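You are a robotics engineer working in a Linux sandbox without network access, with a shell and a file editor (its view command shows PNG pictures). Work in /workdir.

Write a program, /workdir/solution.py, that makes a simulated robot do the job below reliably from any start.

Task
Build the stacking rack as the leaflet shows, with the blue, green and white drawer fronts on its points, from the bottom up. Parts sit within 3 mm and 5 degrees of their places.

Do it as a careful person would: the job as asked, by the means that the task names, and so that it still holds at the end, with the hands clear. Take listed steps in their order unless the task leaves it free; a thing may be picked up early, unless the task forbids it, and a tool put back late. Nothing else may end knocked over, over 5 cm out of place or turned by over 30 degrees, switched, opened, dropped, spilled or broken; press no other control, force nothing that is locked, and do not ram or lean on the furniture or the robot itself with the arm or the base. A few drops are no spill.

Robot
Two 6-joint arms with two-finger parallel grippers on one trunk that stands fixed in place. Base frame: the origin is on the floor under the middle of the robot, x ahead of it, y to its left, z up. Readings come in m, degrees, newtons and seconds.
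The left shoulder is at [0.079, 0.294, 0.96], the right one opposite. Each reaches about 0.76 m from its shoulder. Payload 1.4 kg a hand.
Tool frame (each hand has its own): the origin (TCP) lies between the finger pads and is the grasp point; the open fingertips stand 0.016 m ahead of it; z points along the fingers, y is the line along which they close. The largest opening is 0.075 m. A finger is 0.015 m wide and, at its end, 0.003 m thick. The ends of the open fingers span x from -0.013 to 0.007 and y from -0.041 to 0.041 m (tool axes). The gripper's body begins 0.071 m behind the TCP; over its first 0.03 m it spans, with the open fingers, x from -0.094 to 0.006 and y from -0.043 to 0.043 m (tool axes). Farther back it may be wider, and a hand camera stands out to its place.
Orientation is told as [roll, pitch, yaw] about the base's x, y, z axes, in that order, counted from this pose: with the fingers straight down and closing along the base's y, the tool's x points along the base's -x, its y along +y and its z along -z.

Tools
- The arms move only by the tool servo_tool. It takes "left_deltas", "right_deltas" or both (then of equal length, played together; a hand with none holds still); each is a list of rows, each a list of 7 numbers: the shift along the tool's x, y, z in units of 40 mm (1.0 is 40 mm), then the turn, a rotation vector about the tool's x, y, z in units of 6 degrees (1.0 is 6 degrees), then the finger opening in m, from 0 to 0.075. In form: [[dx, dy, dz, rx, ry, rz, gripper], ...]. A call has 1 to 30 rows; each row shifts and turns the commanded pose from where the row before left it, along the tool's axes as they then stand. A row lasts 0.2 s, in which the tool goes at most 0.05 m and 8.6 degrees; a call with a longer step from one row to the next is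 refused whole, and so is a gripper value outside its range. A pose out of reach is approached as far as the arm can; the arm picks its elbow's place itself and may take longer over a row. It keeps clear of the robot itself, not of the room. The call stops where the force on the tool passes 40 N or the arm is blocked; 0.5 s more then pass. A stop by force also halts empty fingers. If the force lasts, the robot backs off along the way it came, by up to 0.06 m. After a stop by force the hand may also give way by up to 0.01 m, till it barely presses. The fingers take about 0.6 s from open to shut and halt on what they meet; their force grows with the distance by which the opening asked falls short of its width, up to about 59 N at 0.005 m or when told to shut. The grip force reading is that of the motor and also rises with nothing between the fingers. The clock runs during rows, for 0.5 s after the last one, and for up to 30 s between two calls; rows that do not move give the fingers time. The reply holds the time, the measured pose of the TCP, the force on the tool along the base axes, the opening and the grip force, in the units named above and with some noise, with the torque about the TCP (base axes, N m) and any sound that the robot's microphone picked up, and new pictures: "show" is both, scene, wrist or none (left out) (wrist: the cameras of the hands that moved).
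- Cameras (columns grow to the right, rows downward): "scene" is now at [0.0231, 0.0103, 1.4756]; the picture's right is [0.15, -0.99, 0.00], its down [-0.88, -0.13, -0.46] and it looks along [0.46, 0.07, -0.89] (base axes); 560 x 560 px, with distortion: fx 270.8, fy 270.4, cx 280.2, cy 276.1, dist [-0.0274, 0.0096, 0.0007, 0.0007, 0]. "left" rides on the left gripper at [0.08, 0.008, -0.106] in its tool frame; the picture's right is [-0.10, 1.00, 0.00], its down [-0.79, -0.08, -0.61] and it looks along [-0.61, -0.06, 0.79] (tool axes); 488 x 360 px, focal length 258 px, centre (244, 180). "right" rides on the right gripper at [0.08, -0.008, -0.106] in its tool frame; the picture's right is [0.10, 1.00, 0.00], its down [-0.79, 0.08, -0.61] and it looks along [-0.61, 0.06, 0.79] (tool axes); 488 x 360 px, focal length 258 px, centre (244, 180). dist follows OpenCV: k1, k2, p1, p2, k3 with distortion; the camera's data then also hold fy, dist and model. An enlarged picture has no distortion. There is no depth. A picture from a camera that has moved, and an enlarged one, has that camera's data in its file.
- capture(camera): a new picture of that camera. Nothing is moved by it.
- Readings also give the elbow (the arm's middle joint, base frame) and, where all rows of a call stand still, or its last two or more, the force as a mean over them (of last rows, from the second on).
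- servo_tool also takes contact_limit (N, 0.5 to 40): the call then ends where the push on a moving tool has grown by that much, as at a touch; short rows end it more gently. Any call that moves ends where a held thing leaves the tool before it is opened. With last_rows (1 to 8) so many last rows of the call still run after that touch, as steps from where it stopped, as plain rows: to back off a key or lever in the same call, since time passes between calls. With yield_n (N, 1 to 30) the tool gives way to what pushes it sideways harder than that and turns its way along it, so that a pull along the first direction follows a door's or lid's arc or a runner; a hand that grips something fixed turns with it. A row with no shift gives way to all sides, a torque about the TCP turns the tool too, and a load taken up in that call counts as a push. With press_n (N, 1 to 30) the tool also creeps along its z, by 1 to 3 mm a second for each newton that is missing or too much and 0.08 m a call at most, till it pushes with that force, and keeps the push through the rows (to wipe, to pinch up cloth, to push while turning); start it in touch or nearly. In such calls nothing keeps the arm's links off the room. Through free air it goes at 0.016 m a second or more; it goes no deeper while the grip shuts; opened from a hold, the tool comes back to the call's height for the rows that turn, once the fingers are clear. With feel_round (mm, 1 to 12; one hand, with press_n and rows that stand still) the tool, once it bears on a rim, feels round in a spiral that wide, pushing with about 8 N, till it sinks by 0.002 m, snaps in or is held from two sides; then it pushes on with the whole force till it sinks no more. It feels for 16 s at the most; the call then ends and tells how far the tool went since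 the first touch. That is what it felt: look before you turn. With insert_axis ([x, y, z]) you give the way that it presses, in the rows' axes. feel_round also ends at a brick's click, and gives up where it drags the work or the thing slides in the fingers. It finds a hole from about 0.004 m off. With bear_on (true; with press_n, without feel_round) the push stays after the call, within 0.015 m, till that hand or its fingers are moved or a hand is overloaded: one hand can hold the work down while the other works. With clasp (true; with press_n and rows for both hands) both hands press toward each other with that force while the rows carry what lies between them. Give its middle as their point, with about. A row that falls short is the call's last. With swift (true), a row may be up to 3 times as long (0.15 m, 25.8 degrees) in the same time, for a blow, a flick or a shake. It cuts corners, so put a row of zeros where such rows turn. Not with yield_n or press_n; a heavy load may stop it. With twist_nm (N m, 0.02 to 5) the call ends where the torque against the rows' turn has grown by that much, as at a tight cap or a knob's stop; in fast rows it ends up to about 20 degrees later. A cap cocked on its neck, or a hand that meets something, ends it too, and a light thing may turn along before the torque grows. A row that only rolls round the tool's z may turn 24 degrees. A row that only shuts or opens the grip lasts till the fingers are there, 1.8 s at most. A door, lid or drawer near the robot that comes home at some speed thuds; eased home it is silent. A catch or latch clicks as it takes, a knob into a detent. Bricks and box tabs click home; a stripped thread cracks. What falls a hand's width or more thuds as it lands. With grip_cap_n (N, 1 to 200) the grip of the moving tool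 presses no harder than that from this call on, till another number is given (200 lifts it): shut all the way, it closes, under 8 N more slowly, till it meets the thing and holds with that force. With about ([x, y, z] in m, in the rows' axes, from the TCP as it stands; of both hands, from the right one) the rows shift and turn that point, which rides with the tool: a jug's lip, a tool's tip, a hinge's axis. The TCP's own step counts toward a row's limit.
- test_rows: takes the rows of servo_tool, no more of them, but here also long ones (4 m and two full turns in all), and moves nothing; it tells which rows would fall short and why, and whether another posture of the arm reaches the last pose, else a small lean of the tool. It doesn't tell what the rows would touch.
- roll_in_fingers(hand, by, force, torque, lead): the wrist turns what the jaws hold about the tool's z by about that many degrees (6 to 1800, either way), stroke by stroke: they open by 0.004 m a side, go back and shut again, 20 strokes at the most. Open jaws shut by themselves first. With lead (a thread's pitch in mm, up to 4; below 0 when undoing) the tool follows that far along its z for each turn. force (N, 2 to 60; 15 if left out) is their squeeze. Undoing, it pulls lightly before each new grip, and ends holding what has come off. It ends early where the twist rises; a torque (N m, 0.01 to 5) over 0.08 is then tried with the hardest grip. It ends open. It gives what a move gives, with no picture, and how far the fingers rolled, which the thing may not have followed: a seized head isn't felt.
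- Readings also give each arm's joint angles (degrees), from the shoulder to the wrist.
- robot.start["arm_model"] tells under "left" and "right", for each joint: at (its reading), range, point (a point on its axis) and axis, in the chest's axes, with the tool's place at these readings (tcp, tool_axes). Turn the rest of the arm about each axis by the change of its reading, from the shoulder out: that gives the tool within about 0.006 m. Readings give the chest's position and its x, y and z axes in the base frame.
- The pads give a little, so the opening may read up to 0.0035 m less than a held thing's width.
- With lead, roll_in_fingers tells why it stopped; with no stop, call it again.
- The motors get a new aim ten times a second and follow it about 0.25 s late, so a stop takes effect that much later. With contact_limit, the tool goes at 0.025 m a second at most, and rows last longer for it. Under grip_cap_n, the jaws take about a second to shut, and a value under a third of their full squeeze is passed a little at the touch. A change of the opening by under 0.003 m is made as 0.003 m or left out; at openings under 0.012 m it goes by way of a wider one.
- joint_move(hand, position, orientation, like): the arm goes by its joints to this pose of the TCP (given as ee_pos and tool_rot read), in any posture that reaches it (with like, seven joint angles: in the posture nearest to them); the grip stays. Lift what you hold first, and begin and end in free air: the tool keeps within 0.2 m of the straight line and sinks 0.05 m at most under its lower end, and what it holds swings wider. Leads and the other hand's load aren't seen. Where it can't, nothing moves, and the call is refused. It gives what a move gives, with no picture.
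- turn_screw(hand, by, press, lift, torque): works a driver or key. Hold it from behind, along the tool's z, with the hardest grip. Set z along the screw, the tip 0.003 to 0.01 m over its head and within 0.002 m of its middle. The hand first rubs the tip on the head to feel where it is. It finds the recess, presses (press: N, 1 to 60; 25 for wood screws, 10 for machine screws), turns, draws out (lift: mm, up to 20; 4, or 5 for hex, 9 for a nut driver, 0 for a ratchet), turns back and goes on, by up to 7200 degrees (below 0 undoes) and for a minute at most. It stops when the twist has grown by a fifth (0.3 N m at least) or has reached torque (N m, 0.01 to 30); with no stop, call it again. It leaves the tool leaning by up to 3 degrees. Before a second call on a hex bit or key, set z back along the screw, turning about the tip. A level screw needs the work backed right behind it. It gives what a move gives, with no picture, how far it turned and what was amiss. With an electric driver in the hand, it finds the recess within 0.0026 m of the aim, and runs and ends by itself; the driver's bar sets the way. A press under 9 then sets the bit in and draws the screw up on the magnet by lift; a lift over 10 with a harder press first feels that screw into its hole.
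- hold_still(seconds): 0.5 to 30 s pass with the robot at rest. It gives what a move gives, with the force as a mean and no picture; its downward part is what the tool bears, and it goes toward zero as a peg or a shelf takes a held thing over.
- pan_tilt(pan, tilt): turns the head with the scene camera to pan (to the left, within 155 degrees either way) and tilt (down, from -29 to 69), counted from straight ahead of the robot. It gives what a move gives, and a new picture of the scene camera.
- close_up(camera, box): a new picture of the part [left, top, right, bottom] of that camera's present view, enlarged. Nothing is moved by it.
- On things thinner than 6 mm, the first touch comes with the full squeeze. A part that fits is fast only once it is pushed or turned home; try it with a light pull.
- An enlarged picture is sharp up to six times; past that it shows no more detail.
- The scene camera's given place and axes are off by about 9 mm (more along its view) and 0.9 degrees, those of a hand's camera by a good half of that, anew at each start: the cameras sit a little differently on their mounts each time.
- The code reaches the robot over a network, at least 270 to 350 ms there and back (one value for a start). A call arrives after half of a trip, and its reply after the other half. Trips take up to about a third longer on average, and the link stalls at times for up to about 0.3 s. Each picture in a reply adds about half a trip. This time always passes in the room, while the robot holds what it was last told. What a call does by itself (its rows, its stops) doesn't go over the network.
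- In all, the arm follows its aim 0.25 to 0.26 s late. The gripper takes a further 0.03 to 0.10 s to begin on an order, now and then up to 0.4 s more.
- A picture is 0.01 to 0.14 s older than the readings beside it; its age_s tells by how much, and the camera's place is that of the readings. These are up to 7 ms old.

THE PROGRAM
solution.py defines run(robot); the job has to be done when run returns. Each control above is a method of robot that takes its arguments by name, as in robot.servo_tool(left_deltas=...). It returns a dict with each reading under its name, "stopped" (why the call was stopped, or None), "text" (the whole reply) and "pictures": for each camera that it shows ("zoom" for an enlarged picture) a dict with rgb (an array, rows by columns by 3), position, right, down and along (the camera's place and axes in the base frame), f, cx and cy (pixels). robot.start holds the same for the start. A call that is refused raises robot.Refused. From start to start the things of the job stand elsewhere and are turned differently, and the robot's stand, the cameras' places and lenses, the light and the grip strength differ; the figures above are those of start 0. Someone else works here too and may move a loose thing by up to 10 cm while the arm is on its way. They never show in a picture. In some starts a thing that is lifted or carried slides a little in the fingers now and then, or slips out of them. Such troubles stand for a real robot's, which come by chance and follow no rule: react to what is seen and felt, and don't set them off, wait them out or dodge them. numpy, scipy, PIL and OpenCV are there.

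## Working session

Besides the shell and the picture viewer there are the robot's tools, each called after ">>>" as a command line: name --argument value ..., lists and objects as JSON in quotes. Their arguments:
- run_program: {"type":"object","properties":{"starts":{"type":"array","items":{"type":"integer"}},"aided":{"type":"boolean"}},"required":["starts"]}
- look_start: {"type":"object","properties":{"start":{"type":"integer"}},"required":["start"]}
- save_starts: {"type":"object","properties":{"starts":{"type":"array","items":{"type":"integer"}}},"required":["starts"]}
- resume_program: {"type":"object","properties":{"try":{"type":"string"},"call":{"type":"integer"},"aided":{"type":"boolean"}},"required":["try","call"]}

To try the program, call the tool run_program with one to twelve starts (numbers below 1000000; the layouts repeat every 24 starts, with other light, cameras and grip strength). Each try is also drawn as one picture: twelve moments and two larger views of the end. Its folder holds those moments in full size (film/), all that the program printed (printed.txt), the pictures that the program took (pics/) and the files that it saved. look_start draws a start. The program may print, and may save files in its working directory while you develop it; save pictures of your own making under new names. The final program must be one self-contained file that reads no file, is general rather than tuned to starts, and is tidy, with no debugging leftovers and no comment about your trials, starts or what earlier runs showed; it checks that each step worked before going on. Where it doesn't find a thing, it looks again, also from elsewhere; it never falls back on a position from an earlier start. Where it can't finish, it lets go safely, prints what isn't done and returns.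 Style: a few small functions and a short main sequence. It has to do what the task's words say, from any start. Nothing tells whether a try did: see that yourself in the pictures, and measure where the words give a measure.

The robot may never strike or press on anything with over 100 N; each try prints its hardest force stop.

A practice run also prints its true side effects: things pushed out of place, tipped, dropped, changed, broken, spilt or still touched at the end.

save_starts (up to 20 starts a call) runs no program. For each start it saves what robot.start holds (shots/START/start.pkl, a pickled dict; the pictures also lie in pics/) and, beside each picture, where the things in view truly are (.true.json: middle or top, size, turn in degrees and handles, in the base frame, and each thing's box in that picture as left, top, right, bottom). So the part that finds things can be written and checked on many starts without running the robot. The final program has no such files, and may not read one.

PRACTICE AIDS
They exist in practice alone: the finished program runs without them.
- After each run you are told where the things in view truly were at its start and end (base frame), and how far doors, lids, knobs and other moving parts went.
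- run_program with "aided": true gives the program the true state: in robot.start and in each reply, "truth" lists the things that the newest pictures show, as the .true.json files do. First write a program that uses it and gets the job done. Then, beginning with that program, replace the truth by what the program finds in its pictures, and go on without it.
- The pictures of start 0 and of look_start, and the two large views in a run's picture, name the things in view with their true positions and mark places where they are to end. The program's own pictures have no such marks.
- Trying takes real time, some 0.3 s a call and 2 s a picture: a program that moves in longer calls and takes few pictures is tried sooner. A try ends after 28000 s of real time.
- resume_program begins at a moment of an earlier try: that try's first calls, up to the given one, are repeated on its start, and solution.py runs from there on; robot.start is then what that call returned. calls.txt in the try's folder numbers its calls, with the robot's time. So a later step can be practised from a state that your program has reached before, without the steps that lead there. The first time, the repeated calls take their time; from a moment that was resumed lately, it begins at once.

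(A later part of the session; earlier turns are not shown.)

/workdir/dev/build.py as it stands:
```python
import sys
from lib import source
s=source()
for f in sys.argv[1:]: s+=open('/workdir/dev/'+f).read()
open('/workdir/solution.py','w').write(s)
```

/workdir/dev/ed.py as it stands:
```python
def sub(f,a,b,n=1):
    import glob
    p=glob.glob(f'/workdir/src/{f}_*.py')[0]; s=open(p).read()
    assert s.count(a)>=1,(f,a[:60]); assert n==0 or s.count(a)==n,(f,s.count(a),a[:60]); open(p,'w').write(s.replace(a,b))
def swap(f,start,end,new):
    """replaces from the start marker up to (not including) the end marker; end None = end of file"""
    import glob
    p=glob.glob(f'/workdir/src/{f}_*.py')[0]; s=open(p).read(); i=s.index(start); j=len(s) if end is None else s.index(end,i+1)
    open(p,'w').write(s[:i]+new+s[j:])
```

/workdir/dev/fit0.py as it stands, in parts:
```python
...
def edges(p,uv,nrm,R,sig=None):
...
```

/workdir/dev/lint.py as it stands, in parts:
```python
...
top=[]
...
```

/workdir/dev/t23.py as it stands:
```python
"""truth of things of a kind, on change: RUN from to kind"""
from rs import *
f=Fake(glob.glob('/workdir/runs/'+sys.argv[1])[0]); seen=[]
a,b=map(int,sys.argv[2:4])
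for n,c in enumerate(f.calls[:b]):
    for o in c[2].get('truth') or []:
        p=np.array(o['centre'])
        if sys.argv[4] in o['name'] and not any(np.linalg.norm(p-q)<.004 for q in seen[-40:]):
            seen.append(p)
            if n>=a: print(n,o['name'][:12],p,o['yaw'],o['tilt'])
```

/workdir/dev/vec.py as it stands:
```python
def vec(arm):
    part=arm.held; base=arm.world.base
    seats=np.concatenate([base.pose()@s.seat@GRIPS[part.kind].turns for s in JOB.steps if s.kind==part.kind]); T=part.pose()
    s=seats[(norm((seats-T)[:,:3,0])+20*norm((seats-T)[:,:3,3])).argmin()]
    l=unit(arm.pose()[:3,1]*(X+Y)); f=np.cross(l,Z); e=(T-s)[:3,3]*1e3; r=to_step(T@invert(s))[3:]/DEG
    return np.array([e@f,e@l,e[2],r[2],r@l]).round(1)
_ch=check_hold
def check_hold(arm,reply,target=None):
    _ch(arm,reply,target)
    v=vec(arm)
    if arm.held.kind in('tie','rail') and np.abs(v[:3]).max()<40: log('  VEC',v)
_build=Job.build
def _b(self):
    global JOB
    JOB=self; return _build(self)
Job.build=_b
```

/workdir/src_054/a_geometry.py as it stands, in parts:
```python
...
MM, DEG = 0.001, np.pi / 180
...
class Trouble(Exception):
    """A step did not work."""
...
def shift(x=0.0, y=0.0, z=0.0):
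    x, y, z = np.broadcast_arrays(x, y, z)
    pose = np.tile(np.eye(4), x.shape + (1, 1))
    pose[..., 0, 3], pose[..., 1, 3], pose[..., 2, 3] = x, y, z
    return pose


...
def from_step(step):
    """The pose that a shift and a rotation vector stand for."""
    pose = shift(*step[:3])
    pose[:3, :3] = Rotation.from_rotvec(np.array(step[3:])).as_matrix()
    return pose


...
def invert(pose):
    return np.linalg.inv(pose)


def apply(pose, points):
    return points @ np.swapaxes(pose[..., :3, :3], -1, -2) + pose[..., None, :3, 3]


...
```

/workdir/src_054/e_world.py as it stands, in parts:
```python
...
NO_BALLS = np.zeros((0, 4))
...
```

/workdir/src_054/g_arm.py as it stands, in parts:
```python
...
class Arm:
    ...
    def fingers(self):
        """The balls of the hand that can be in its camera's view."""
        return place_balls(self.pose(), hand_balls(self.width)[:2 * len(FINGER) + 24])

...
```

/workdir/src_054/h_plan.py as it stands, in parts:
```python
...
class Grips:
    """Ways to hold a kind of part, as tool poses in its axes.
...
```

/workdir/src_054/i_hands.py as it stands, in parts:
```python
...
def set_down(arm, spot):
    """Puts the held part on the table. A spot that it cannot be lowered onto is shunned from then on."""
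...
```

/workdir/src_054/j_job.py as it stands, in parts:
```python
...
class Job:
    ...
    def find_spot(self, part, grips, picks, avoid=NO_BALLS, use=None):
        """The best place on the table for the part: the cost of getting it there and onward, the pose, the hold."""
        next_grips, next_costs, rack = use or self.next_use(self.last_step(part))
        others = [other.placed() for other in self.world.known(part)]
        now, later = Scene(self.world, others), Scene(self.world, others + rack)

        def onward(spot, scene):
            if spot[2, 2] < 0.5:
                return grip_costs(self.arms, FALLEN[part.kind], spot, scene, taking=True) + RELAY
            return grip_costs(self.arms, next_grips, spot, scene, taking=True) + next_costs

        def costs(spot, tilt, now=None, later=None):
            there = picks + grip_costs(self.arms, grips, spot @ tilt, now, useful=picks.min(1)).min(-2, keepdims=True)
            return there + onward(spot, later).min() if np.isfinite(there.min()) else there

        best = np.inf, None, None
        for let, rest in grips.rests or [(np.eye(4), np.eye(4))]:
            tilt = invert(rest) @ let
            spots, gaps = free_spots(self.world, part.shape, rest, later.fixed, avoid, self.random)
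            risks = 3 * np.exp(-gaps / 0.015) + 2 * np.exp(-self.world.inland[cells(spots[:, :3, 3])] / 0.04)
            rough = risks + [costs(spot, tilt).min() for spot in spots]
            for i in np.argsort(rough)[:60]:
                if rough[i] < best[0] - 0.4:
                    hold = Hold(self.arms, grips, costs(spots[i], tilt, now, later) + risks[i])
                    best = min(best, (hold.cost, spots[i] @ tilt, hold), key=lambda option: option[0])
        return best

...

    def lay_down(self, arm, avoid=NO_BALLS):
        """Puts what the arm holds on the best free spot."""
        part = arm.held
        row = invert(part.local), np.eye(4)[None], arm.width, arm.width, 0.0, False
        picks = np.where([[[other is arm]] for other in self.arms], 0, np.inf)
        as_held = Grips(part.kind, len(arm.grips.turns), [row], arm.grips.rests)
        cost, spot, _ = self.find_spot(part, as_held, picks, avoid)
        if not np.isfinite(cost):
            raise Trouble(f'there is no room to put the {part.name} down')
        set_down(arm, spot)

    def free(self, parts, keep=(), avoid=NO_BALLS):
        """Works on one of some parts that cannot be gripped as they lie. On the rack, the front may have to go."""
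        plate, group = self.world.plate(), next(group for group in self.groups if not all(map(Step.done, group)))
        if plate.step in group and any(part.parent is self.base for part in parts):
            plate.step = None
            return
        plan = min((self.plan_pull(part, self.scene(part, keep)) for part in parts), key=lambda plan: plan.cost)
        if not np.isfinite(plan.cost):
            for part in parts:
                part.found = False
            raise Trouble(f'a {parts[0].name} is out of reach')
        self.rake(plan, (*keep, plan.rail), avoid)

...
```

View /workdir/runs/055_start417/film.png

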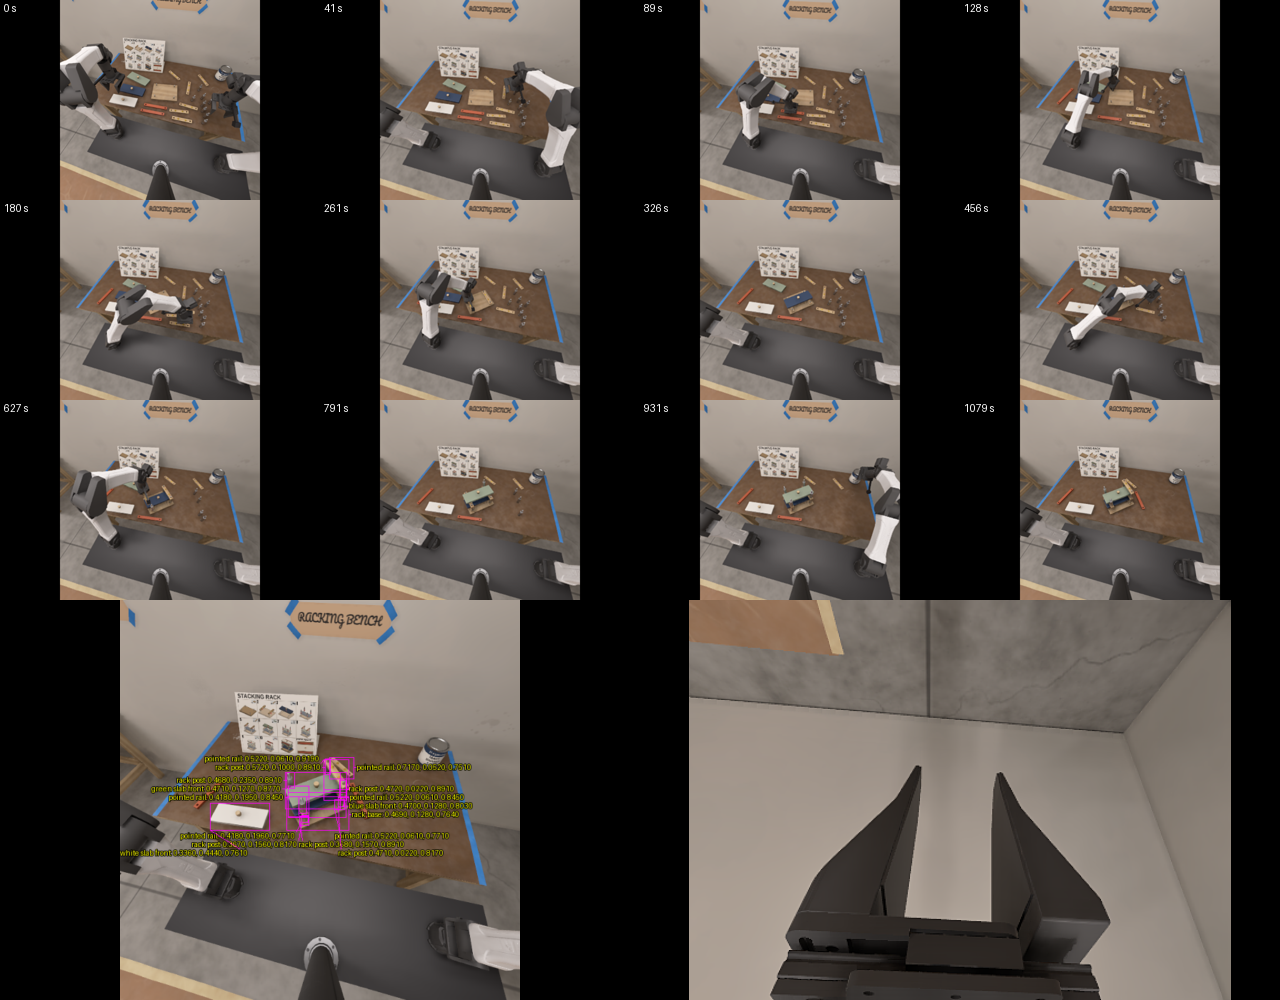

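```bash
cd /workdir/dev; ./lg.sh 055_start417 388 408 250 | sed 's/see cam[^ ]* .* ih/ih/' ; python3 t23.py 055_start417 388 430 tie; python3 t23.py 055_start417 388 430 rail | tail -4;  cat ../src/i_hands.py
```

```text
[388] see cam0.4mm/0.02 ra6:0.94 gr2:0.95 po13:0.85 po17:0.95 po14:0.79 *ra8:0.87
[388] misfit 0.4 0.3
[388] == fit done 15
[388] >> clasp right ti5 cost 1.7 skew 0 pitch 48 at [0.29 0.16 0.74] grip [-80. 0. 19.] head 0 t=970
[390] see cam1.8mm/0.33 ra9:0.88 ra11:0.81 po12:0.88 po13:0.84 ba0:0.43 po18:0.92 bl1:0.92 gr2:0.52 po19:0.49 *ti5:0.78
[391] see cam1.2mm/0.12 ra11:0.88 bl1:0.80 ra9:0.92 po12:0.71 po18:0.87 ba0:0.34 wh3:0.79 po13:0.79 *ti5:0.75
[392] see cam0.2mm/0.07 ra11:0.92 bl1:0.79 ra9:0.93 po12:0.75 ba0:0.30 po18:0.94 wh3:0.83 *ti5:0.88
[396] ih [ 1.8 -0.1 0.2 0.2 -0.3 -0.5]
[396] >> tow ra6 [-0.03 -0. ] [-0.14 -0.07 -0. ] t=989
[396] >> put ti5 [0.66 0.01 0.77] t=989
[398] ih [ -1.5 -0. -13.1 -0.1 8.3 -0. ]
[399] ih [ 0.3 -0.1 0. 0. -0. -0.1]
[399] misfit 3.2 13.8
[400] ih [-0. -0.2 -0. -0.1 0. -0.1]
[400] misfit 1.7 13.7
[401] ih [-0. -0.2 -0. -0.1 0. -0.1]
[401] misfit 1.6 -5.5
[404] !! Trouble: there is no room to put the tie down.
[406] !! Trouble: there is no room to put the tie down.
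[408] !! Trouble: there is no room to put the tie down.
402 pointed rail [0.761 0.073 0.751] 142.0 0
403 pointed rail [0.717 0.052 0.751] 140.0 0


# ---------------------------------------------------------------- taking and putting

NUDGED = spread(6, 6, 0.2, 0.1, 0.1, 4)
SLID = spread(6, 1.5, 6, 2, 7, 3)
RESTING = spread(1.5, 1.5, 0.1, 0.05, 0.05, 1.5)
UNSURE = spread(1, 1, 3, 1.5, 1.5, 0.7)
RAISED = spread(0.5, 0.5, 6, 2, 2, 0.3)
PINNED = spread(0.35, 0.35, 0.2, 0.15, 0.15, 0.2)
DRAGGED = spread(12, 12, 0.1, 0.05, 0.05, 8)

# Ahead, aside and up: where to aim try by try.
FEELERS = np.array([[0, 0, 0], [0, 0, 0], [2.5, 0, 0], [0, 2, 0], [0, -2, 0], [-2.5, 0, 0]]) * MM
# A search for pins: circles that shrink, with a wag about the upright axis.
SPIRAL = np.array([shift(*turn(2, i * 45 * DEG)[:3, 0] * size * 6.5 * MM)
                   @ turn(2, np.sin(i * 72 * DEG) * size * 2.5 * DEG) for i, size in enumerate(np.linspace(1, 0, 21))])
HOOKING = 20 * MM   # how far under its place a hook is aimed, so that it stays on


def approach(arm, tool, height, opening=None):
    """Travels to a place well above the tool pose, and takes a picture there."""
    arm.travel(arm.nearest(shift(z=height) @ tool), opening)
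    return arm.picture()


def withdraw(arm, height):
    """Goes straight up, and takes a picture there."""
    arm.rise(height)
    return arm.picture()


def check_place(arm, reply, part, doubt=NUDGED, anyhow=False):
    """Looks at a part that is not held, and at everything else in sight. With anyhow, it may lie on any face."""
    share = arm.look(reply, {part: part.doubt(doubt)}).get(part, 0)
    if anyhow and lies_otherwise(arm.world, arm.view(reply), part, share, arm.fingers()):
        raise Trouble(f'the {part.name} lies otherwise than it seemed')
    if share < 0.5:
        part.misses += 2
        arm.world.vacant += [part.pose()] * part.slides()
        raise Trouble(f'the {part.name} is not where it was expected')


def check_hold(arm, reply, target=None):
    """Looks at the held part, which may have slid, and at what it is to go onto. The table takes it unseen."""
    part, world = arm.held, arm.world
    world.belief.loosen(part, part.carry(spread(0.4, 0.1, 0.4, 0.1, 0.3, 0.15), arm.pose()))
    shares = arm.look(reply, {part: part.carry(SLID, arm.pose())})
    if arm.width < 3 * MM or (shares.get(part, 1) < 0.45 and target is not world.table):
        raise Trouble(f'the {part.name} has slipped')
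    below = [share for other, share in shares.items() if target in (other, other.parent)]
    if isinstance(target, Part) and below and np.mean(below) < 0.5:
        target.misses += 2
        raise Trouble(f'the {target.name} is not where it was expected')
    if target is world.base and shares.get(world.plate(), 1) < 0.45:
        raise Trouble(f'the {world.plate().name} has been shifted')


def reach_for(hold, part, opening, tolerance=1.8 * MM):
    """Brings the fingers down to the hold's entry pose on the part."""
    def entry():
        return part.pose() @ hold.entry

    def miss():
        way = (arm.pose() - entry())[:3, 3]
        return norm(np.cross(way, up)), way @ up

    arm, up = hold.arm, -entry()[:3, 2] if hold.grips.rests else Z
    doubt = LEANING if part.parent is arm.world.base else NUDGED
    check_place(arm, approach(arm, entry(), 0.07, opening), part, doubt, anyhow=True)
    for learning in (1.0, 0.6, 0.5, 0.5):
        check_place(arm, arm.hover(shift(*0.022 * up) @ entry(), learning), part)
        if miss()[0] < tolerance and abs(miss()[1] - 0.022) < 3 * MM:
            break
    if miss()[0] > GAPE / 2:
        raise Trouble(f'the fingers cannot be brought to the {part.name}')
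    arm.plumb(entry(), 0.022, 0, 6 * MM, up=up)
    if miss()[1] > 1.5 * MM:
        arm.plumb(entry(), 0, -min(miss()[1], 5 * MM), 0.01, up=up)


def clasp(hold, part):
    """Shuts the fingers on the part. Gives its pose in the tool's axes."""
    arm = hold.arm
    reach_for(hold, part, hold.span + GAPE)
    sits = invert(arm.pose()) @ part.pose() @ hold.entry @ invert(hold.pose)
    sits[1, 3] = invert(hold.pose)[1, 3]
    arm.grip(0.0)
    if not hold.width - 5 * MM < arm.width < hold.width + 3 * MM:
        arm.grip(hold.span + GAPE)
        raise Trouble(f'the fingers missed the {part.name}')
    return sits


def draw_out(arm):
    """If a fitted front overhangs the held part, slides the part clear of it by the shortest free way."""
    part, world, rise = arm.held, arm.world, np.outer(np.arange(4, 50, 4) * MM, Z)
    fronts = Solids(other.planned() for other in world.known() if other.kind == 'front' and other.step)
    if fronts.distance(apply(shift(*rise.T) @ part.pose(), part.shape.edges[:, :3]), 0.01).min() > -MM:
        return
    ways = np.outer(np.arange(1, 7) * 0.015, turn(2, np.arange(0, 360, 30) * DEG)[:, :3, 0]).reshape(-1, 1, 3)
    slides = ways * np.linspace(0, 1, 8)[:, None] + rise[0]
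    moves = shift(*np.moveaxis(np.concatenate([slides, ways + rise], 1), -1, 0))
    gaps = world.clearance(place_balls(moves, arm.balls(arm.q, arm.width, arm.load())), world.solids(part)).min(-1)
    best = (norm(ways[:, 0]) + 3 * np.maximum(8 * MM - gaps, 0).sum(-1)).argmin()
    arm.drive(arm.nearest(shift(*slides[best].T) @ arm.pose()))


def take(hold, part):
    """Grips the part, lifts it, and checks how it sits in the fingers."""
    arm, sits = hold.arm, clasp(hold, part)
    part.attach(arm, arm.pose() @ sits, spread(2, 0.7, 2, 1, 1.5, 1.5), arm.pose())
    arm.held, arm.grips = part, hold.grips
    draw_out(arm)
    check_hold(arm, withdraw(arm, 0.015 if arm.world.covered(part) else 0.04))


def misfit(part, seat):
    """How far the part's ends are from the seat: sideways, and in height."""
    misses = part.ends(part.pose()) - part.ends(seat)
    return norm(misses[:, :2]).max(), misses[:, 2].max()


def best_turn(arm, seat, descent):
    """Of the held part's equal poses at the seat, the one that suits the arm best."""
    part, world = arm.held, arm.world
    turns = GRIPS[part.kind].turns
    tools = shift(z=descent.drop) @ seat @ turns @ invert(part.local)
    q = arm.joints(tools)
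    room = np.minimum(arm.room(q), arm.room(arm.joints(shift(z=descent.above - descent.drop) @ tools)) + 2 * DEG)
    costs = np.where(room > -2 * DEG, np.exp(-np.maximum(room, -2 * DEG) / (4 * DEG)) * 2, np.inf)
    gaps = world.clearance(arm.balls(q, arm.width + descent.gape), Solids(map(Part.planned, world.known(part))))
    costs += np.where(gaps.min(1) > -2.5 * MM, np.exp(-np.maximum(gaps, 0) / (6 * MM)).mean(1) * 30, np.inf)
    costs[((seat @ turns)[..., 0] @ part.pose()[:, 0] < 0) & world.covered(part)] = np.inf
    if not np.isfinite(costs.min()):
        raise Trouble(f'the {part.name} cannot be brought to its place as it is held')
    return turns[costs.argmin()]


def line_up(arm, frame, seat, descent):
    """Holds the part right above the seat, by sight."""
    for learning in (1.0, 0.6, 0.5, 0.4, 0.4, 0.4):
        goal = frame.pose() @ seat @ invert(arm.held.local)
        check_hold(arm, arm.hover(shift(z=descent.above) @ goal, learning), frame)
        aside, height = misfit(arm.held, frame.pose() @ seat)
        if aside < descent.tolerance and abs(height - descent.above) < 3 * MM:
            return
    if aside > descent.tolerance + 4 * MM:
        raise Trouble(f'the {arm.held.name} cannot be lined up')


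def sink(arm, frame, aim, seat, descent):
    """Goes down to the aim, and tells whether the part has arrived.

    One with two holes first bears lightly on its pins, and is circled there till they slip in.
    """
    def under(limit):
        aside, height = misfit(arm.held, frame.pose() @ seat)
        return aside < descent.slack and height < limit

    def lower(start, end):
        check_hold(arm, arm.plumb(place @ hand, start, end, 3 * MM, show=True), frame)

    place, hand, end = frame.pose() @ aim, invert(arm.held.local), descent.drop - descent.push
    touch, entered = descent.threading or (end, descent.limit)
    lower(descent.above, touch)
    centre = touch * Z
    for _ in range(4 * bool(descent.threading)):
        if not under(entered):
            centre -= 0.6 * (arm.held.pose() - frame.pose() @ aim)[:3, 3] * (X + Y) + 1.5 * MM * Z
            check_hold(arm, arm.drive(arm.joints(shift(*centre) @ place @ SPIRAL @ hand), show=True), frame)
    if touch > end and under(entered):
        lower(touch, end)
    return under(descent.limit)


def put(arm, frame, seat, descent):
    """Lowers the held part onto a seat that is given in the frame's axes. Gives the seat as it was met.

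    Before each try a rail or tie is held off to the outside, where the camera can see the pins.
    """
    part = arm.held
    seat = seat @ best_turn(arm, frame.pose() @ seat, descent)
    outside = shift(*0.025 * unit(seat[:3, 3] * (X + Y)) * (descent.pinned and part.kind != 'post'))
    for feeler in FEELERS[:descent.tries] * descent.pinned:
        check_hold(arm, approach(arm, frame.pose() @ outside @ seat @ invert(part.local), descent.sight), frame)
        aim = shift(*arm.level_axes() @ feeler @ frame.pose()[:3, :3]) @ seat
        line_up(arm, frame, aim, descent)
        if sink(arm, frame, aim, seat, descent):
            return seat
        check_hold(arm, withdraw(arm, descent.above - misfit(part, frame.pose() @ seat)[1] + 0.01), frame)
        arm.world.belief.loosen(frame, spread(1, 1, 0, 0, 0, 0.5) * isinstance(frame, Part))
    raise Trouble(f'the {part.name} does not go home')


def release(arm, frame, seat, descent):
    """Opens the fingers, draws them up, and looks for the part at the seat. One that had fallen is sought anew."""
    part = arm.held
    cov, doubt = (RAISED, 4 * UNSURE) if descent.pinned else (RESTING, 4 * RESTING)
    arm.grip(arm.width + max(descent.gape + 2 * MM, 3.5 * MM))
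    arm.held = None
    part.attach(frame, frame.pose() @ seat, cov, upright(frame.pose() @ seat))
    if arm.grips.rests:
        part.found = False
        arm.rise(0.028, -arm.pose()[:3, 2])
        arm.rise(0.04)
    else:
        check_place(arm, withdraw(arm, 0.055), part, doubt)


def set_down(arm, spot):
    """Puts the held part on the table. A spot that it cannot be lowered onto is shunned from then on."""
    world, part, descent = arm.world, arm.held, DESCENTS['table']
    part.laid = True
    try:
        seat = put(arm, world.table, invert(world.table.pose()) @ spot, descent)
    except Trouble:
        world.shunned = np.r_[world.shunned, ground(part.shape, spot[None], 0)]
        raise
    release(arm, world.table, seat, descent)


def let_go(arm):
    """Lowers the held part onto whatever is under it, and opens the fingers."""
    part = arm.held
    points = apply(shift(z=-np.arange(0, 0.4, 4 * MM)) @ part.pose(), part.shape.edges[:, :3])
    gaps = np.minimum(points[..., 2] - arm.world.table.pose()[2, 3], arm.world.solids(part).distance(points, 0.07))
    depths = np.arange((gaps.min(1) < 0).argmax() + 1) * 4 * MM
    with contextlib.suppress(Trouble):
        arm.drive(arm.nearest(shift(z=-depths) @ arm.pose()))
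    arm.grip(arm.width + GAPE)
    part.attach(arm.world.base, part.pose(), LEANING / 4, upright(part.pose()))
    arm.held = None
    arm.rise(0.055)


def press(hold, part, seat):
    """Pushes a part that hangs on its pins down to the seat, with shut fingers."""
    arm = hold.arm
    reach_for(hold, part, 0.0)
    arm.plumb(part.pose() @ hold.entry, 0, -misfit(part, seat)[1] - 12 * MM, 4 * MM)
    part.attach(part.parent, seat, RAISED, seat)
    arm.rise(0.01)
    check_place(arm, withdraw(arm, 0.055), part, 4 * UNSURE)
    part.misses = 2


def drag(hold, part, poses):
    """Slides the part over the table. The joints give under the load, so the aim leads by as much."""
    arm, table = hold.arm, hold.arm.world.table
    tools = poses @ invert(poses[0]) @ part.pose()
    sits = clasp(hold, part)
    way = arm.joints(tools @ invert(sits))
    count = 1 + int(norm((poses[-1] - poses[0])[:3, 3]) / 0.05)
    path = np.concatenate([way[:1], *(np.linspace(a, b, count + 1)[1:] for a, b in zip(way, way[1:])), way[[-1, -1]]])
    try:
        for a, b in zip(path, path[1:]):
            arm.drive(np.linspace(a, b, 3)[1:])
            arm.lag *= 0.93
            arm.learn(arm.pose(b), 0.7, (0.06, 8 * DEG))
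    finally:
        arm.lag = np.zeros(6)
        arm.drive([arm.q])
        pose = arm.world.levelled(arm.pose() @ sits)
        part.attach(table, pose, DRAGGED, pose)
        arm.grip(hold.span + 2 * GAPE)
    arm.rise(0.1)
    part.misses = 2


def tow(arm, rail, point, heading, way):
    """Hooks the held tie over one of the rail's points, bears down on it, and pulls the rail along the way."""
    hook = put(arm, rail, invert(rail.pose()) @ hook_pose(rail.pose(), point, heading), DESCENTS['hook'])
    tool, end = rail.pose() @ hook @ invert(arm.held.local), trail(rail.pose(), point, way, 0.16)[-1]
    arm.drive(arm.joints(shift(z=-np.linspace(0.25, 1, 4) * HOOKING) @ tool))
    along = np.outer(np.linspace(0, 1, 2 + int(norm(way) / (6 * MM))), way)
    arm.drive(arm.joints(shift(*(along - HOOKING * Z).T) @ tool))
    rail.attach(arm.world.table, end, spread(4, 4, 0.1, 0.05, 0.05, 15), upright(end @ shift(*point)))
    arm.rise(0.055)
```

```bash
cd /workdir/dev; sed -n '1,/^def leaflet/p' ../src/h_plan.py
```

```text
# ---------------------------------------------------------------- grips

GAPE = 14 * MM      # how much wider than a part the fingers open
TIGHT = 2.5         # the cost of a grip that may well fail
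ASIDE = 4.0         # the cost of having to put a part aside; an easy grip costs about 0.3
RELAY = 5.5         # the cost of laying a part down and taking it anew


class Grips:
    """Ways to hold a kind of part, as tool poses in its axes.

    A grip may come in askew, from its entry pose; the jaws then swing the part square.
    A blind grip will not do for seating the part, since the camera would not see the pins.
    Grips for a fallen part go in and out along the fingers. They come with rests: pairs of a pose in which
    the part can be let go, and the one into which it then drops.
    """

    def __init__(self, kind, symmetry, rows, rests=None):
        self.shape, self.turns = SHAPES[kind], turn(2, np.arange(symmetry) * 2 * np.pi / symmetry)
        self.rests = rests
        own = Solids([(self.shape, np.eye(4))])
        clear = [row for row in rows if (own.distance(apply(row[0], HAND[:, :3]), 0.05) > HAND[:, 3] + 5 * MM).all()]
        self.poses, self.swings, self.widths, self.spans, self.costs, self.blind = map(np.array, zip(*clear or rows))
        self.entries = self.swings[:, -1] @ self.poses


def grip_row(x, y, floor, heading, pitch, width, cost=0.0, by_tip=False, skew=0, back=0, blind=False):
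    """A grip at (x, y) with the fingertips at the floor's height, or drawn back from there along the fingers.

    With by_tip the fingertips are at (x, y), and not the TCP.
    """
    tool = turn(1, np.pi - pitch * DEG)
    tips = apply(tool, np.array([[6.5, 0, 16], [-5, 0, 16], [0, 0, 16]]))
    lead = by_tip * tips[0 if pitch > 15 else 2, 0]
    pose = shift(x * MM, y * MM, (floor - tips[:, 2].min()) * MM) @ turn(2, heading * DEG) @ shift(-lead * MM) @ tool
    swing = shift(x * MM) @ turn(2, np.linspace(0, skew, 4) * DEG) @ shift(-x * MM)
    span = width / np.cos(skew * DEG) + 30 * abs(np.tan(skew * DEG))
    cost += 0.6 * ((pitch - 15) / 40) ** 2 + abs(skew) / 30
    return pose @ shift(z=-back * MM), swing, width * MM, span * MM, cost, blind


def fallen_rows(rest, places, floor, width, cost, skews=(0,)):
    """Grips from above, from either end, on a part that lies tipped over. The cost depends on the lean along it."""
    rows = [grip_row(x, 0, floor, heading, pitch, width, cost(pitch if heading else -pitch) + (x / 70) ** 2, True, skew)
            for x in places for heading in (0, 180) for pitch in (-42, -32, -15, 0, 15, 30, 42, 54)
            for skew in skews if pitch > 20 or not skew]
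    return [(invert(rest) @ pose, invert(rest) @ swing @ rest, *others) for pose, swing, *others in rows]


PITCHES = (-40, -25, -10, 0, 10, 18, 26, 34, 42, 48, 54)
GRIPS = {
    'base': Grips('base', 2, [grip_row(x, y, 24, heading, pitch, 10) for x, y in PINS[:2]
                              for heading in range(0, 360, 20) for pitch in (0, 15, 30, 42, 50)]),
    'rail': Grips('rail', 2, [*(grip_row(x, 0, 3, 0, pitch, 26, (x / 50) ** 2, True)
                                for x in (-68, -45, -20, 0, 20, 45) for pitch in PITCHES),
                              *(grip_row(x, 0, 3, 0, pitch, 26, (x / 50) ** 2, True, skew)
                                for x in (-58, -30, 0) for pitch in PITCHES[5:-1] for skew in (-35, -20, 20, 35))]),
    'tie': Grips('tie', 2, [grip_row(x, 0, 6.5, 0, pitch, 25, ((x + 32) / 25) ** 2 + (pitch / 45) ** 2, True,
                                     blind=x > -20 or pitch < 10)
                            for x in (-70, -45, -32, -12, 12) for pitch in PITCHES]),
    'post': Grips('post', 24, [*(grip_row(0, 0, 35, 0, pitch, 22) for pitch in PITCHES),
                               *(grip_row(0, 0, 35, 0, pitch, 22, 1.5, back=11) for pitch in (-42, -36, 54, 60))]),
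    'front': Grips('front', 2, [grip_row(0, 0, 22, heading, pitch, 22,
                                         abs(np.cos(heading * DEG)) ** 0.5 * (pitch / 32) ** 2)
                                for heading in range(0, 180, 15) for pitch in PITCHES[2:]]),
}
RAKES = Grips('tie', 2, [grip_row(-72, 0, 3, 0, pitch, 25, 0, True) for pitch in PITCHES[5:]])
PRESSES = Grips('tie', 2, [grip_row(x, 0, 12, heading, pitch, 0, abs(x) / 30 + (pitch / 25) ** 2, True)
                           for x in (0, -20) for heading in range(0, 180, 30) for pitch in PITCHES[3:-1]])
# A rail or tie is righted by taking it by its faces and letting it go tilted so far that it drops on its bottom.
FALLEN = {
    'rail': Grips('rail', 2, [*fallen_rows(TIPPED['rail'][0], (-60, 0, 60), 16, 12, lambda _: 0),
                              *fallen_rows(TIPPED['rail'][2], (-60, 0, 60), 4, 27, lambda _: RELAY),
                              *fallen_rows(TIPPED['rail'][4], (-60, 0, 60), 13, 26, lambda _: RELAY)],
                  [(tipped(0, 45, 6, 13.5), np.eye(4)), *((tipped(0, angle, 6, height), TIPPED['rail'][2])
                                                        for angle, height in ((138.5, 13), (165, 16)))]),
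    'tie': Grips('tie', 2, fallen_rows(TIPPED['tie'][0], (-70, -35, 0, 35, 70), 15.5, 12, lambda _: 0),
                 [(tipped(0, 45, 6, 13), np.eye(4))]),
    'post': Grips('post', 24, [*fallen_rows(TIPPED['post'][0], (-22, 20), 3.5, 22, lambda lean: RELAY * (lean < 30)),
                               *fallen_rows(TIPPED['post'][0], (0,), 3.5, 22, lambda lean: RELAY * (lean < 30),
                                            skews=(-40, 0, 40)),
                               *fallen_rows(TIPPED['post'][0], (48,), 5, 10, lambda lean: RELAY)],
                  [(rest, rest) for rest in (np.eye(4), TIPPED['post'][0])]),
}


def grips_for(part):
    return FALLEN[part.kind] if part.tipped() and part.kind in FALLEN else GRIPS[part.kind]


class Scene:
    """What has to be kept clear of: fixed things, and parts that can be put aside at a cost."""

    def __init__(self, world, fixed, movable=()):
        self.world, self.placed, self.fixed = world, fixed, Solids(fixed)
        self.movable = {part: Solids([part.placed()]) for part in movable}

    def gaps(self, balls):
        return {part: solids.distance(balls[..., :3], 0.07) - balls[..., 3] for part, solids in self.movable.items()}

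    def blockers(self, balls):
        return [part for part, gaps in self.gaps(balls).items() if gaps.min() <= 0]

    def arm_cost(self, balls):
        """A cost for each set of balls that grows as things come near; infinite if a fixed thing is in the way."""
        def nearness(gaps):
            cost = 12 * (balls[..., 3] * np.clip(1 - gaps / (16 * MM), 0, 1) ** 3).sum(-1)
            return np.where(gaps.min(-1) > 0, np.minimum(cost, ASIDE - 1), np.inf)

        return (nearness(self.world.clearance(balls, self.fixed))
                + sum(np.minimum(nearness(gaps), ASIDE) for gaps in self.gaps(balls).values()))

    def ground_cost(self, balls):
        """The same for a part that slides over the table."""
        edge = np.minimum(self.world.inland[cells(balls)], self.world.leeway[cells(balls)])
        free = (np.minimum(edge, self.fixed.distance(balls[..., :3], 0.07)) > balls[..., 3]).all(-1)
        return np.where(free, 0, np.inf) + sum(ASIDE * (gaps.min(-1) <= 0) for gaps in self.gaps(balls).values())


def ground(shape, poses, margin):
    """Balls that cover the ground under a run of poses."""
    balls = place_balls(poses, shape.ground + [0, 0, 0, margin])
    return balls.reshape(balls.shape[:-3] + (-1, 4))


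def posture_cost(arm, tools, rise):
    """Joint angles for the tool poses, and a cost that grows near the limits, there or the rise higher."""
    q = arm.joints(tools)
    room = np.minimum(arm.room(q), arm.room(arm.joints(shift(z=rise) @ tools)) + 2 * DEG)
    return q, np.where(room > 4 * DEG, 2 * np.exp(-np.abs(room) / (6 * DEG)), np.inf)


def grip_costs(arms, grips, pose, scene=None, taking=False, useful=None, rise=0.02, gape=GAPE):
    """How awkward each arm, turn of the part and grip is at the pose; infinite where it can't be."""
    poses = pose[..., None, :, :] @ grips.turns
    costs = np.full(pose.shape[:-2] + (len(arms), len(grips.turns), len(grips.poses)), np.inf)
    for i, arm in enumerate(arms):
        chosen = np.flatnonzero(np.isfinite(grips.costs if useful is None else useful[i]))
        tools = poses[..., None, :, :] @ (grips.entries if taking else grips.poses)[chosen]
        q, cost = posture_cost(arm, tools, rise)
        openings = (grips.spans if taking else grips.widths)[chosen] + gape
        for opening in np.unique(openings) if scene else ():
            these = np.isfinite(cost) & (openings == opening)
            if these.any():
                cost[these] += scene.arm_cost(arm.space(q[these], opening))
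        costs[..., i, :, :][..., chosen] = cost + taking * grips.costs[chosen]
    askew = grips.spans > grips.widths
    if scene and taking and askew.any():
        swung = poses[:, None, None] @ grips.swings[askew, 1:]
        costs[..., askew] += scene.ground_cost(ground(grips.shape, swung, 5 * MM))
    return costs


def cheapest(costs):
    return np.unravel_index(np.argmin(costs), costs.shape)


# ---------------------------------------------------------------- the leaflet

class Descent:
    """How a part is lowered onto a seat (mm).

    It is lined up above the seat to within a tolerance, let go at the drop's height after a push beyond it,
    and has arrived if it is lower than a limit and nearer than the slack. Threading has two heights: the aim
    at which the part bears lightly on its pins, and the one under which they have entered. With a lean
    (degrees) the part is held tilted away from the rack's middle, which keeps the fingers off the front.
    """

    def __init__(self, above, tolerance, push, limit, slack=9.0, drop=0, sight=30, gape=GAPE,
                 pinned=False, threading=(), tries=6, lean=0):
        self.above, self.tolerance, self.push, self.limit = above * MM, tolerance * MM, push * MM, limit * MM
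        self.slack, self.drop, self.gape, self.pinned = slack * MM, drop * MM, gape, pinned
        self.rise, self.sight = self.above - self.drop + 8 * MM, self.above + sight * MM
        self.threading, self.tries, self.lean = [height * MM for height in threading], tries, lean * DEG


DESCENTS = {'rail': Descent(34, 1.4, 2.5, 22, pinned=True, threading=(19, 24.5)),
            'tie': Descent(22, 1.2, 2, 11.7, 6, drop=13, sight=10, gape=-5 * MM, pinned=True, threading=(10.5, 11.7),
                           lean=7),
            'post': Descent(22, 1.4, 2.5, 10, pinned=True),
            'front': Descent(7, 1.3, 2, 4, 2), 'covered': Descent(7, 1.3, 2, 4, 2, sight=8),
            'table': Descent(18, 4, 4, 8, 14, tries=2), 'hook': Descent(12, 2, 2.5, 4.5)}


class Step:
    """One part's seat in the base's axes, the pose in which it is brought there, and the part that is in it."""

    def __init__(self, name, x, y, z, heading=0):
        self.name, self.kind = name, name.split()[-1]
        self.seat, self.descent = shift(x * MM, y * MM, z * MM) @ turn(2, heading * DEG), DESCENTS[self.kind]
        self.aim = self.seat @ turn(0, -np.sign(y) * self.descent.lean)
        self.part, self.tries, self.presses = None, 0, 0

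    def done(self):
        return bool(self.part and self.part.step is self)

    def offset(self):
        """How far its part is off the seat; a front's turn counts, too."""
        pose = invert(self.seat) @ self.part.local
        return max(norm(pose[:3, 3]), 0.035 * abs(pose[1, 0]) * (self.kind == 'front'))


def leaflet():
```

```bash
cd /workdir/dev; cat > /tmp/e.py <<'E'
from ed import *
swap('j','    def lay_down(self, arm','    def free(self','''    def lay_down(self, arm, avoid=NO_BALLS):
        """Puts what the arm holds on the best free spot; aslant, if it has turned too far in the fingers."""
        part, rests = arm.held, arm.grips.rests
        row = invert(part.local), np.eye(4)[None], arm.width, arm.width, 0.0, False
        picks = np.where([[[other is arm]] for other in self.arms], 0, np.inf)
        for slant in np.array([0, 8, -8, 16, -16]) * DEG:
            aslant = [(slanted(part.shape, let, slant * part.local[1, :3]), rest) for let, rest in rests or LEVEL]
            as_held = Grips(part.kind, len(arm.grips.turns), [row], aslant if slant else rests)
            cost, spot, _ = self.find_spot(part, as_held, picks, avoid)
            if np.isfinite(cost):
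                arm.grips = as_held
                return set_down(arm, spot)
        raise Trouble(f'there is no room to put the {part.name} down')

''')
sub('j','grips.rests or [(np.eye(4), np.eye(4))]:','grips.rests or LEVEL:')
sub('h','''

def grips_for(part):''','''
LEVEL = [(np.eye(4), np.eye(4))]


def slanted(shape, pose, rotation):
    """The pose on the table, turned in the shape's own axes and raised till no edge is under the table's top."""
    pose = pose @ from_step(np.r_[0, 0, 0, rotation])
    return shift(z=-apply(pose, shape.edges[:, :3])[:, 2].min(initial=0)) @ pose


def grips_for(part):''')
E
PYTHONPATH=. python3 /tmp/e.py; grep -n "LEVEL" ../src/*.py; python3 lint.py; ls ../runs/055_start417/snap | tail -3; cat > res.py <<'E'
RESUME='/workdir/runs/055_start417/snap/0388.pkl'
def PRELUDE(job):
    globals()['JOB']=job
E
python3 build.py hooks.py full.py vec.py res.py
```

```text
../src/h_plan.py:88:LEVEL = [(np.eye(4), np.eye(4))]
../src/j_job.py:178:        for let, rest in grips.rests or LEVEL:
../src/j_job.py:288:            aslant = [(slanted(part.shape, let, slant * part.local[1, :3]), rest) for let, rest in rests or LEVEL]
lines 2305 over120 []
unused top ['run']
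unused methods []
unused attrs []
0362.pkl
0370.pkl
0388.pkl
```

>>> resume_program --try "055_start417" --call 388 --aided true

```text
start 417: the program ran to its end; ended at 1395 s after 170 calls; force stops 0; side effects: none; picture: runs/056_start417/film.png
truly, at the start (base frame, m): rack base middle [0.519, 0.113, 0.764], turned -81.0 degrees; pointed rail middle [0.3, -0.081, 0.751], turned 3.0 degrees; pointed rail middle [0.365, -0.046, 0.751], turned 8.0 degrees; blue slab front middle [0.465, 0.417, 0.761], turned -91.0 degrees; rack post middle [0.371, -0.256, 0.785], turned -119.0 degrees; rack post middle [0.415, -0.236, 0.785], turned -79.0 degrees; rack post middle [0.5, -0.143, 0.785], turned -86.0 degrees; rack post middle [0.63, -0.194, 0.785], turned -80.0 degrees; pointed rail middle [0.43, -0.117, 0.751], turned -4.0 degrees; pointed rail middle [0.759, 0.069, 0.751], turned 142.0 degrees; green slab front middle [0.614, 0.417, 0.761], turned -106.0 degrees; rack post middle [0.317, -0.244, 0.785], turned -127.0 degrees; rack post middle [0.469, -0.23, 0.785], turned -114.0 degrees; rack post middle [0.543, -0.226, 0.785], turned -74.0 degrees; rack post middle [0.513, -0.291, 0.785], turned -91.0 degrees; pointed rail middle [0.63, -0.096, 0.751], turned 89.0 degrees
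truly, at the end (base frame, m): rack base middle [0.469, 0.128, 0.764], turned -52.0 degrees; pointed rail middle [0.522, 0.061, 0.771], turned 128.0 degrees; pointed rail middle [0.418, 0.196, 0.771], turned 128.0 degrees; blue slab front middle [0.47, 0.128, 0.803], turned -52.0 degrees; rack post middle [0.572, 0.1, 0.891], turned -23.0 degrees; rack post middle [0.471, 0.022, 0.891], turned -104.0 degrees; rack post middle [0.367, 0.157, 0.891], turned -56.0 degrees; pointed rail middle [0.418, 0.195, 0.845], turned 128.0 degrees; pointed rail middle [0.417, 0.196, 0.919], turned 128.0 degrees; green slab front middle [0.471, 0.127, 0.877], turned -52.0 degrees; rack post middle [0.367, 0.156, 0.817], turned -63.0 degrees; rack post middle [0.471, 0.022, 0.817], turned -50.0 degrees; pointed rail middle [0.522, 0.061, 0.845], turned 128.0 degrees; pointed rail middle [0.522, 0.061, 0.919], turned 128.0 degrees; white slab front middle [0.47, 0.128, 0.951], turned -53.0 degrees; tie bar middle [0.52, 0.168, 0.926], turned -52.0 degrees
[170] The rack is built.
```

```bash
cd /workdir/dev; ./sm.sh '056*';  ./sm.sh '055*' | cut -c1-1500 | sed 's/{[^}]*}//g; s/\[[0-9]*\]//g'
```

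```text
=== 056_start417
[0]R:ti5 [8]TOW RA6 [-0.03 -0.  ] [-0.14 -0.07 -0.  ]  >... >.... S <ti5 0.88/40 lean [ 0.4 -0.14 0.74] tilt 11> <ra6 0.92/70 table [0.71 0.06 0.74] tilt 0> [32]R:ti5 >.. [48]R:ti5 [57]TOW RA6 [0.03 0.  ] [-0.09 -0.05 -0.  ]  >... >.. S [79]R:ra6 >......... S {gr2 [-2.2 0.2] true [-2.1 -0.8]} [105]L:wh3 >..... S {wh3 [-1.1 0.1] } [129]L:ti5 >........ [146]L:ti4 >........ S {wh3 [-1.2 -0.2] } [170]!! The rack is built. END calls 170 cpu 27
=== 055_start408
L:ti4 >.. R:ti5 !! tie is not where it was expected. S <ti5 0.88/60 table [0.34 0.17 0.74] tilt 0> L:bl1 STOP/SOUND stopped in ro..held thing left the tool; the commanded pose  !! left arm fell short: stopped in row 8 (left hand): held thing left tool; commanded pose S <bl1 0.99/72 table [0.5 0.58 0.74] tilt 0> L:bl1 >.. DRAG [-0.09  0.06 -0.  ] -43  L:ba0 S L:ra10 >........ L:ra9 >........ S L:bl1 >..... S  L:po14 >.... L:po19 >.... L:po13 >..... L:po17 >.... S  L:ra6 >........ L:ra11s >........... S  L:gr2 >.... S  L:po18 >.... L:po12 >...... R:po16 >...... R:po15 >.. L:po15 >... S  L:ra8s >........ R:ra7 >.. L:ra7 >................... S  L:wh3 >..... S  L:ti4 >......... S  L:wh3 >.... R:ti5 >.. L:ti5 >......... S  !! The rack is built. END calls 616 cpu 81
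=== 055_start409
L:ti4 >.. DRAG [-0.09 -0.03 -0.  ] 31  L:ba0 !! base is not where it was expected. S >> detect_rack  t=0 DRAG [-0.04 -0.02 -0.  ] 21  L:ba0 S L:ra6 >.......... L:ra11 >........ S L:bl1 >... S  L:po12 >... L:po14 >..... R:po18 >... L:po15 >.... S  R:ra7 >........ L:ra10 >........ S  L:gr2 >.... S  R:po19 >... L:po17 >... R:po13 >..... R:po16 >..... S  R:ra8 >......... R:ra9s >.. L:ra9 >......... S  L:wh3 >.... S  L:ti4 >....... R:ti5 >......... S  !! The rack is built. END calls 481 cpu 59
=== 055_start410
L:bl1 >.. L:ti4 >... L:gr2 >.. DRAG [-0.01  0.1  -0.  ] -44  L:ba0 S L:ra11 >........ L:ra7 >........ S L:bl1 >.... S  L:po12 >.... L:po18 >... L:po16 >... L:po14 >... S  L:ra10 >.......... L:ra8s >......... S  L:gr2 >..... S  L:gr2 >... S  L:po19 >.... L:po17 >.... L:po15 >.... L:po13 >.... S  L:ti4 TOW RA6 [0.03 0.  ] [-0.15  0.05 -0.  ]  >.. >... S L:ra6 >......... L:ti4 TOW RA9 [-0.03 -0.  ] [-0.08 -0.14 -0.  ]  >.. >.. S L:ra9s >........ S  L:wh3 >.... S  L:ti4 >........ L:ti5 >......... S  !! The rack is built. END calls 580 cpu 86
=== 055_start411
L:ti5 >.. L:ti4 >.. DRAG [-0.09 -0.06 -0.  ] 43  L:ba0 S L:ra11 >.......... L:ra9 >......... S L:bl1 >.... S  L:po12 >.... L:po17 >... L:po16 >.... L:po14 >.... S  L:ra10 >.......... L:ra6 >......... S  L:gr2 >.... S >> detect_rack  t=0  L:gr2 >... S >> detect_rack  t=0  L:po18 >.... R:po15 >... L:po13 >... R:po19 >... S  L:ra7s >......... L:ra8 >........ S  L:wh3 >.... S  L:ti5 >........ L:ti4 >......... S  !! The rack is built. END calls 501 cpu 58
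=== 055_start412
L:ti4 >.. DRAG [-0.08 -0.02  0.  ] 22  L:ba0 S L:ra11 >........ L:ra8 >........ S L:bl1 >..... S  L:bl1 >..... S  L:po12 >.... L:po16 >... L:po13 >.... L:po15 >... S  L:ra7 >......... L:ra6 >........ S  L:gr2 >..... S  L:po17 >... L:po18 >..... L:po14 >.... L:po19 >... S  L:ra9s >.......... R:ra10s >... L:ra10 >.......... S  L:wh3 >...... S  L:ti4 >........ L:ti5 >........ S  !! The rack is built. END calls 501 cpu 71
=== 055_start413
L:ti4 >.. DRAG [-0.03  0.07 -0.  ] -35  L:ba0 S L:ra10 >........ L:ra11 >......... S L:bl1 >... L:gr2 >.. L:bl1 >.... S  L:po12 >.... L:po14 >.... L:po17 >... L:po19 >... S  L:ra8 >......... L:ra9 >......... S  L:gr2 >.... S  L:po16 >.... L:po18 >..... L:po15 >.... L:po13 >..... S  L:ti4 TOW RA7 [-0.03 -0.  ] [-0.1   0.01 -0.  ]  >... >... S L:ra7s >......... L:ti4 TOW RA6 [-0.03 -0.  ] [-0.09  0.03 -0.  ]  >.. >.. S L:ra6s >......... S  L:wh3 >..... S  L:ti4 >......... L:ti5 >........ S  !! The rack is built. END calls 551 cpu 85
=== 055_start414
L:ti5 >.. L:ti4 >... DRAG [-0.08 -0.02  0.  ] 33  L:ba0 S L:ra11 >......... L:ra10 >.......... S L:bl1 >..... S  L:po14 >..... R:po13 >...... L:po18 >... L:po12 >... S  R:ra6 >........ L:ra7 >................ S  L:gr2 >.... S  L:po15 >.... R:po16 >.... R:po17 >.. L:po17 >.... R:po19 >.... S  R:ra8 >........ L:ra9s >........ S  L:wh3 >.... S  L:ti4 >........ L:ti5 >....... S  !! The rack is built. END calls 506 cpu 57
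=== 055_start415
L:ti4 >.. DRAG [-0.03  0.07  0.  ] -35  L:ba0 S L:ra11 >........ L:ra10 >........ S L:bl1 >.... S  L:po12 >.... L:po13 >... L:po15 >.... L:po17 >.... S  L:ra8 >.................................................. L:ra7 >.......... S  L:gr2 >.... S  L:po18 >.... L:po14 >..... L:po16 >.... L:po19 >.... S  L:ra6s >................. L:ti4 TOW RA9 [0.03 0.  ] [-0.1   0.03 -0.  ]  >..... >.. S L:ra9s >......... S  L:wh3 >.... S  L:ti4 >......... !! tie does not sit right. S. L:ti5 >....... !! tie does not sit right. S.. PRESS TI5 . S. S  !! The rack is built. END calls 583 cpu 81
=== 055_start416
L:ti4 >.. L:ra10 >... DRAG [-0.27  0.11 -0.  ] -341  L:ba0 S L:ra10 >......... L:ra8 >........ S L:bl1 >.... S  L:po15 >..... L:po17 >.... R:po12 >.... R:po16 >... S  L:ra11 >......... R:ra6 >........ S  L:gr2 >... S  L:po14 >..... L:po18 >.... R:po13 >.... R:po19 >.... S  R:ra7 >.. L:ra7 >......... R:ti5 TOW RA9 [0.03 0.  ] [-0.16 -0.04 -0.  ]  >.. >.. S <ra9 0.93/44 table [ 0.69 -0.17 0.74] tilt 0> R:ra9 >... L:ra9 >........ S  L:wh3 >..... S  L:ti5 >........ L:ti4 >........ S  !! The rack is built. END calls 578 cpu 75
=== 055_start417
L:ti4 >.. DRAG [-0.05  0.02 -0.  ] 27  L:ba0 S L:ra10 >.......... L:ra11 >......... S L:bl1 >.... S  L:po16 >.... R:po15 >... L:po18 >..... R:po12 >.... S  R:ra7 >........ L:ra9 >......... S  L:gr2 !! green front is not where it was expected. S <gr2 0.98/71 table [0.62 0.48 0.74] tilt 0> L:gr2 >.... S  L:po14 >.... R:po17 >... R:po13 >.... R:po19 >.... S  R:ra8s >......... R:ti5 TOW RA6 [-0.03 -0.  ] [-0.14 -0.07 -0.  ]  >... !! there is no room to put tie down. !! there is no room to put tie down. !! there is no room to put tie down. !! there is no room to put tie down. !! there is no room to put tie down. !! there is no room to put tie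 down. !! there is no room to put tie down. !! there is no room to put tie down. !! there is no room to put tie down. !! there is no room to put tie down. !! there is no room to put tie down. !! Giving up: work makes no headway. !! Not fitted: rail, white front, tie, tie. END calls 430 cpu 71
=== 055_start418
L:ti4 !! tie is not where it was expected. S <ti4 0.91/68 table [0.35 0.05 0.74] tilt 0> L:ti4 >.. DRAG [-0.05  0.04 -0.  ] 27  L:ba0 S L:ra10 >........ L:ra7 >......... S L:bl1 >... S  L:po19 >... R:po14 >..... L:po16 >...... R:po12 >... S  L:ra11 >.......... R:ra6 >........ S  L:gr2 >..... S  L:po18 >... R:po17 >..... L:po13 >..... R:po15 >..... S  R:ti5 TOW RA8 [0.03 0.  ] [-0.16 -0.03 -0.  ]  >... >... S <ra8 0.93/72 table [ 0.69 -0.19 0.74] tilt 0> R:ra8s >......... R:ti5 TOW RA9 [-0.03 -0.  ] [-0.14 -0.08 -0.  ]  >..... >.. S L:ra9s >................. S  L:wh3 >.... S  L:ti4 >............ S  L:ti5 >....... S  !! The rack is built. END calls 564 cpu 99
=== 055_start419
L:ra11 >........... L:ra9 >........ S L:bl1 >.... S  L:po14 >.... L:po16 >..... L:po18 >.... L:po15 >.... S  L:ra10 >......... R:ra7 >.................. S  L:gr2 >.... S  L:po19 >.... R:po13 >.... L:po17 >.... R:po12 >.... S  R:ra8 >........ R:ra6s >.. L:ra6 >......... S  L:wh3 >.... S  L:wh3 >... S  L:ti4 >........ L:ti5 >....... S  !! The rack is built. END calls 467 cpu 57
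```

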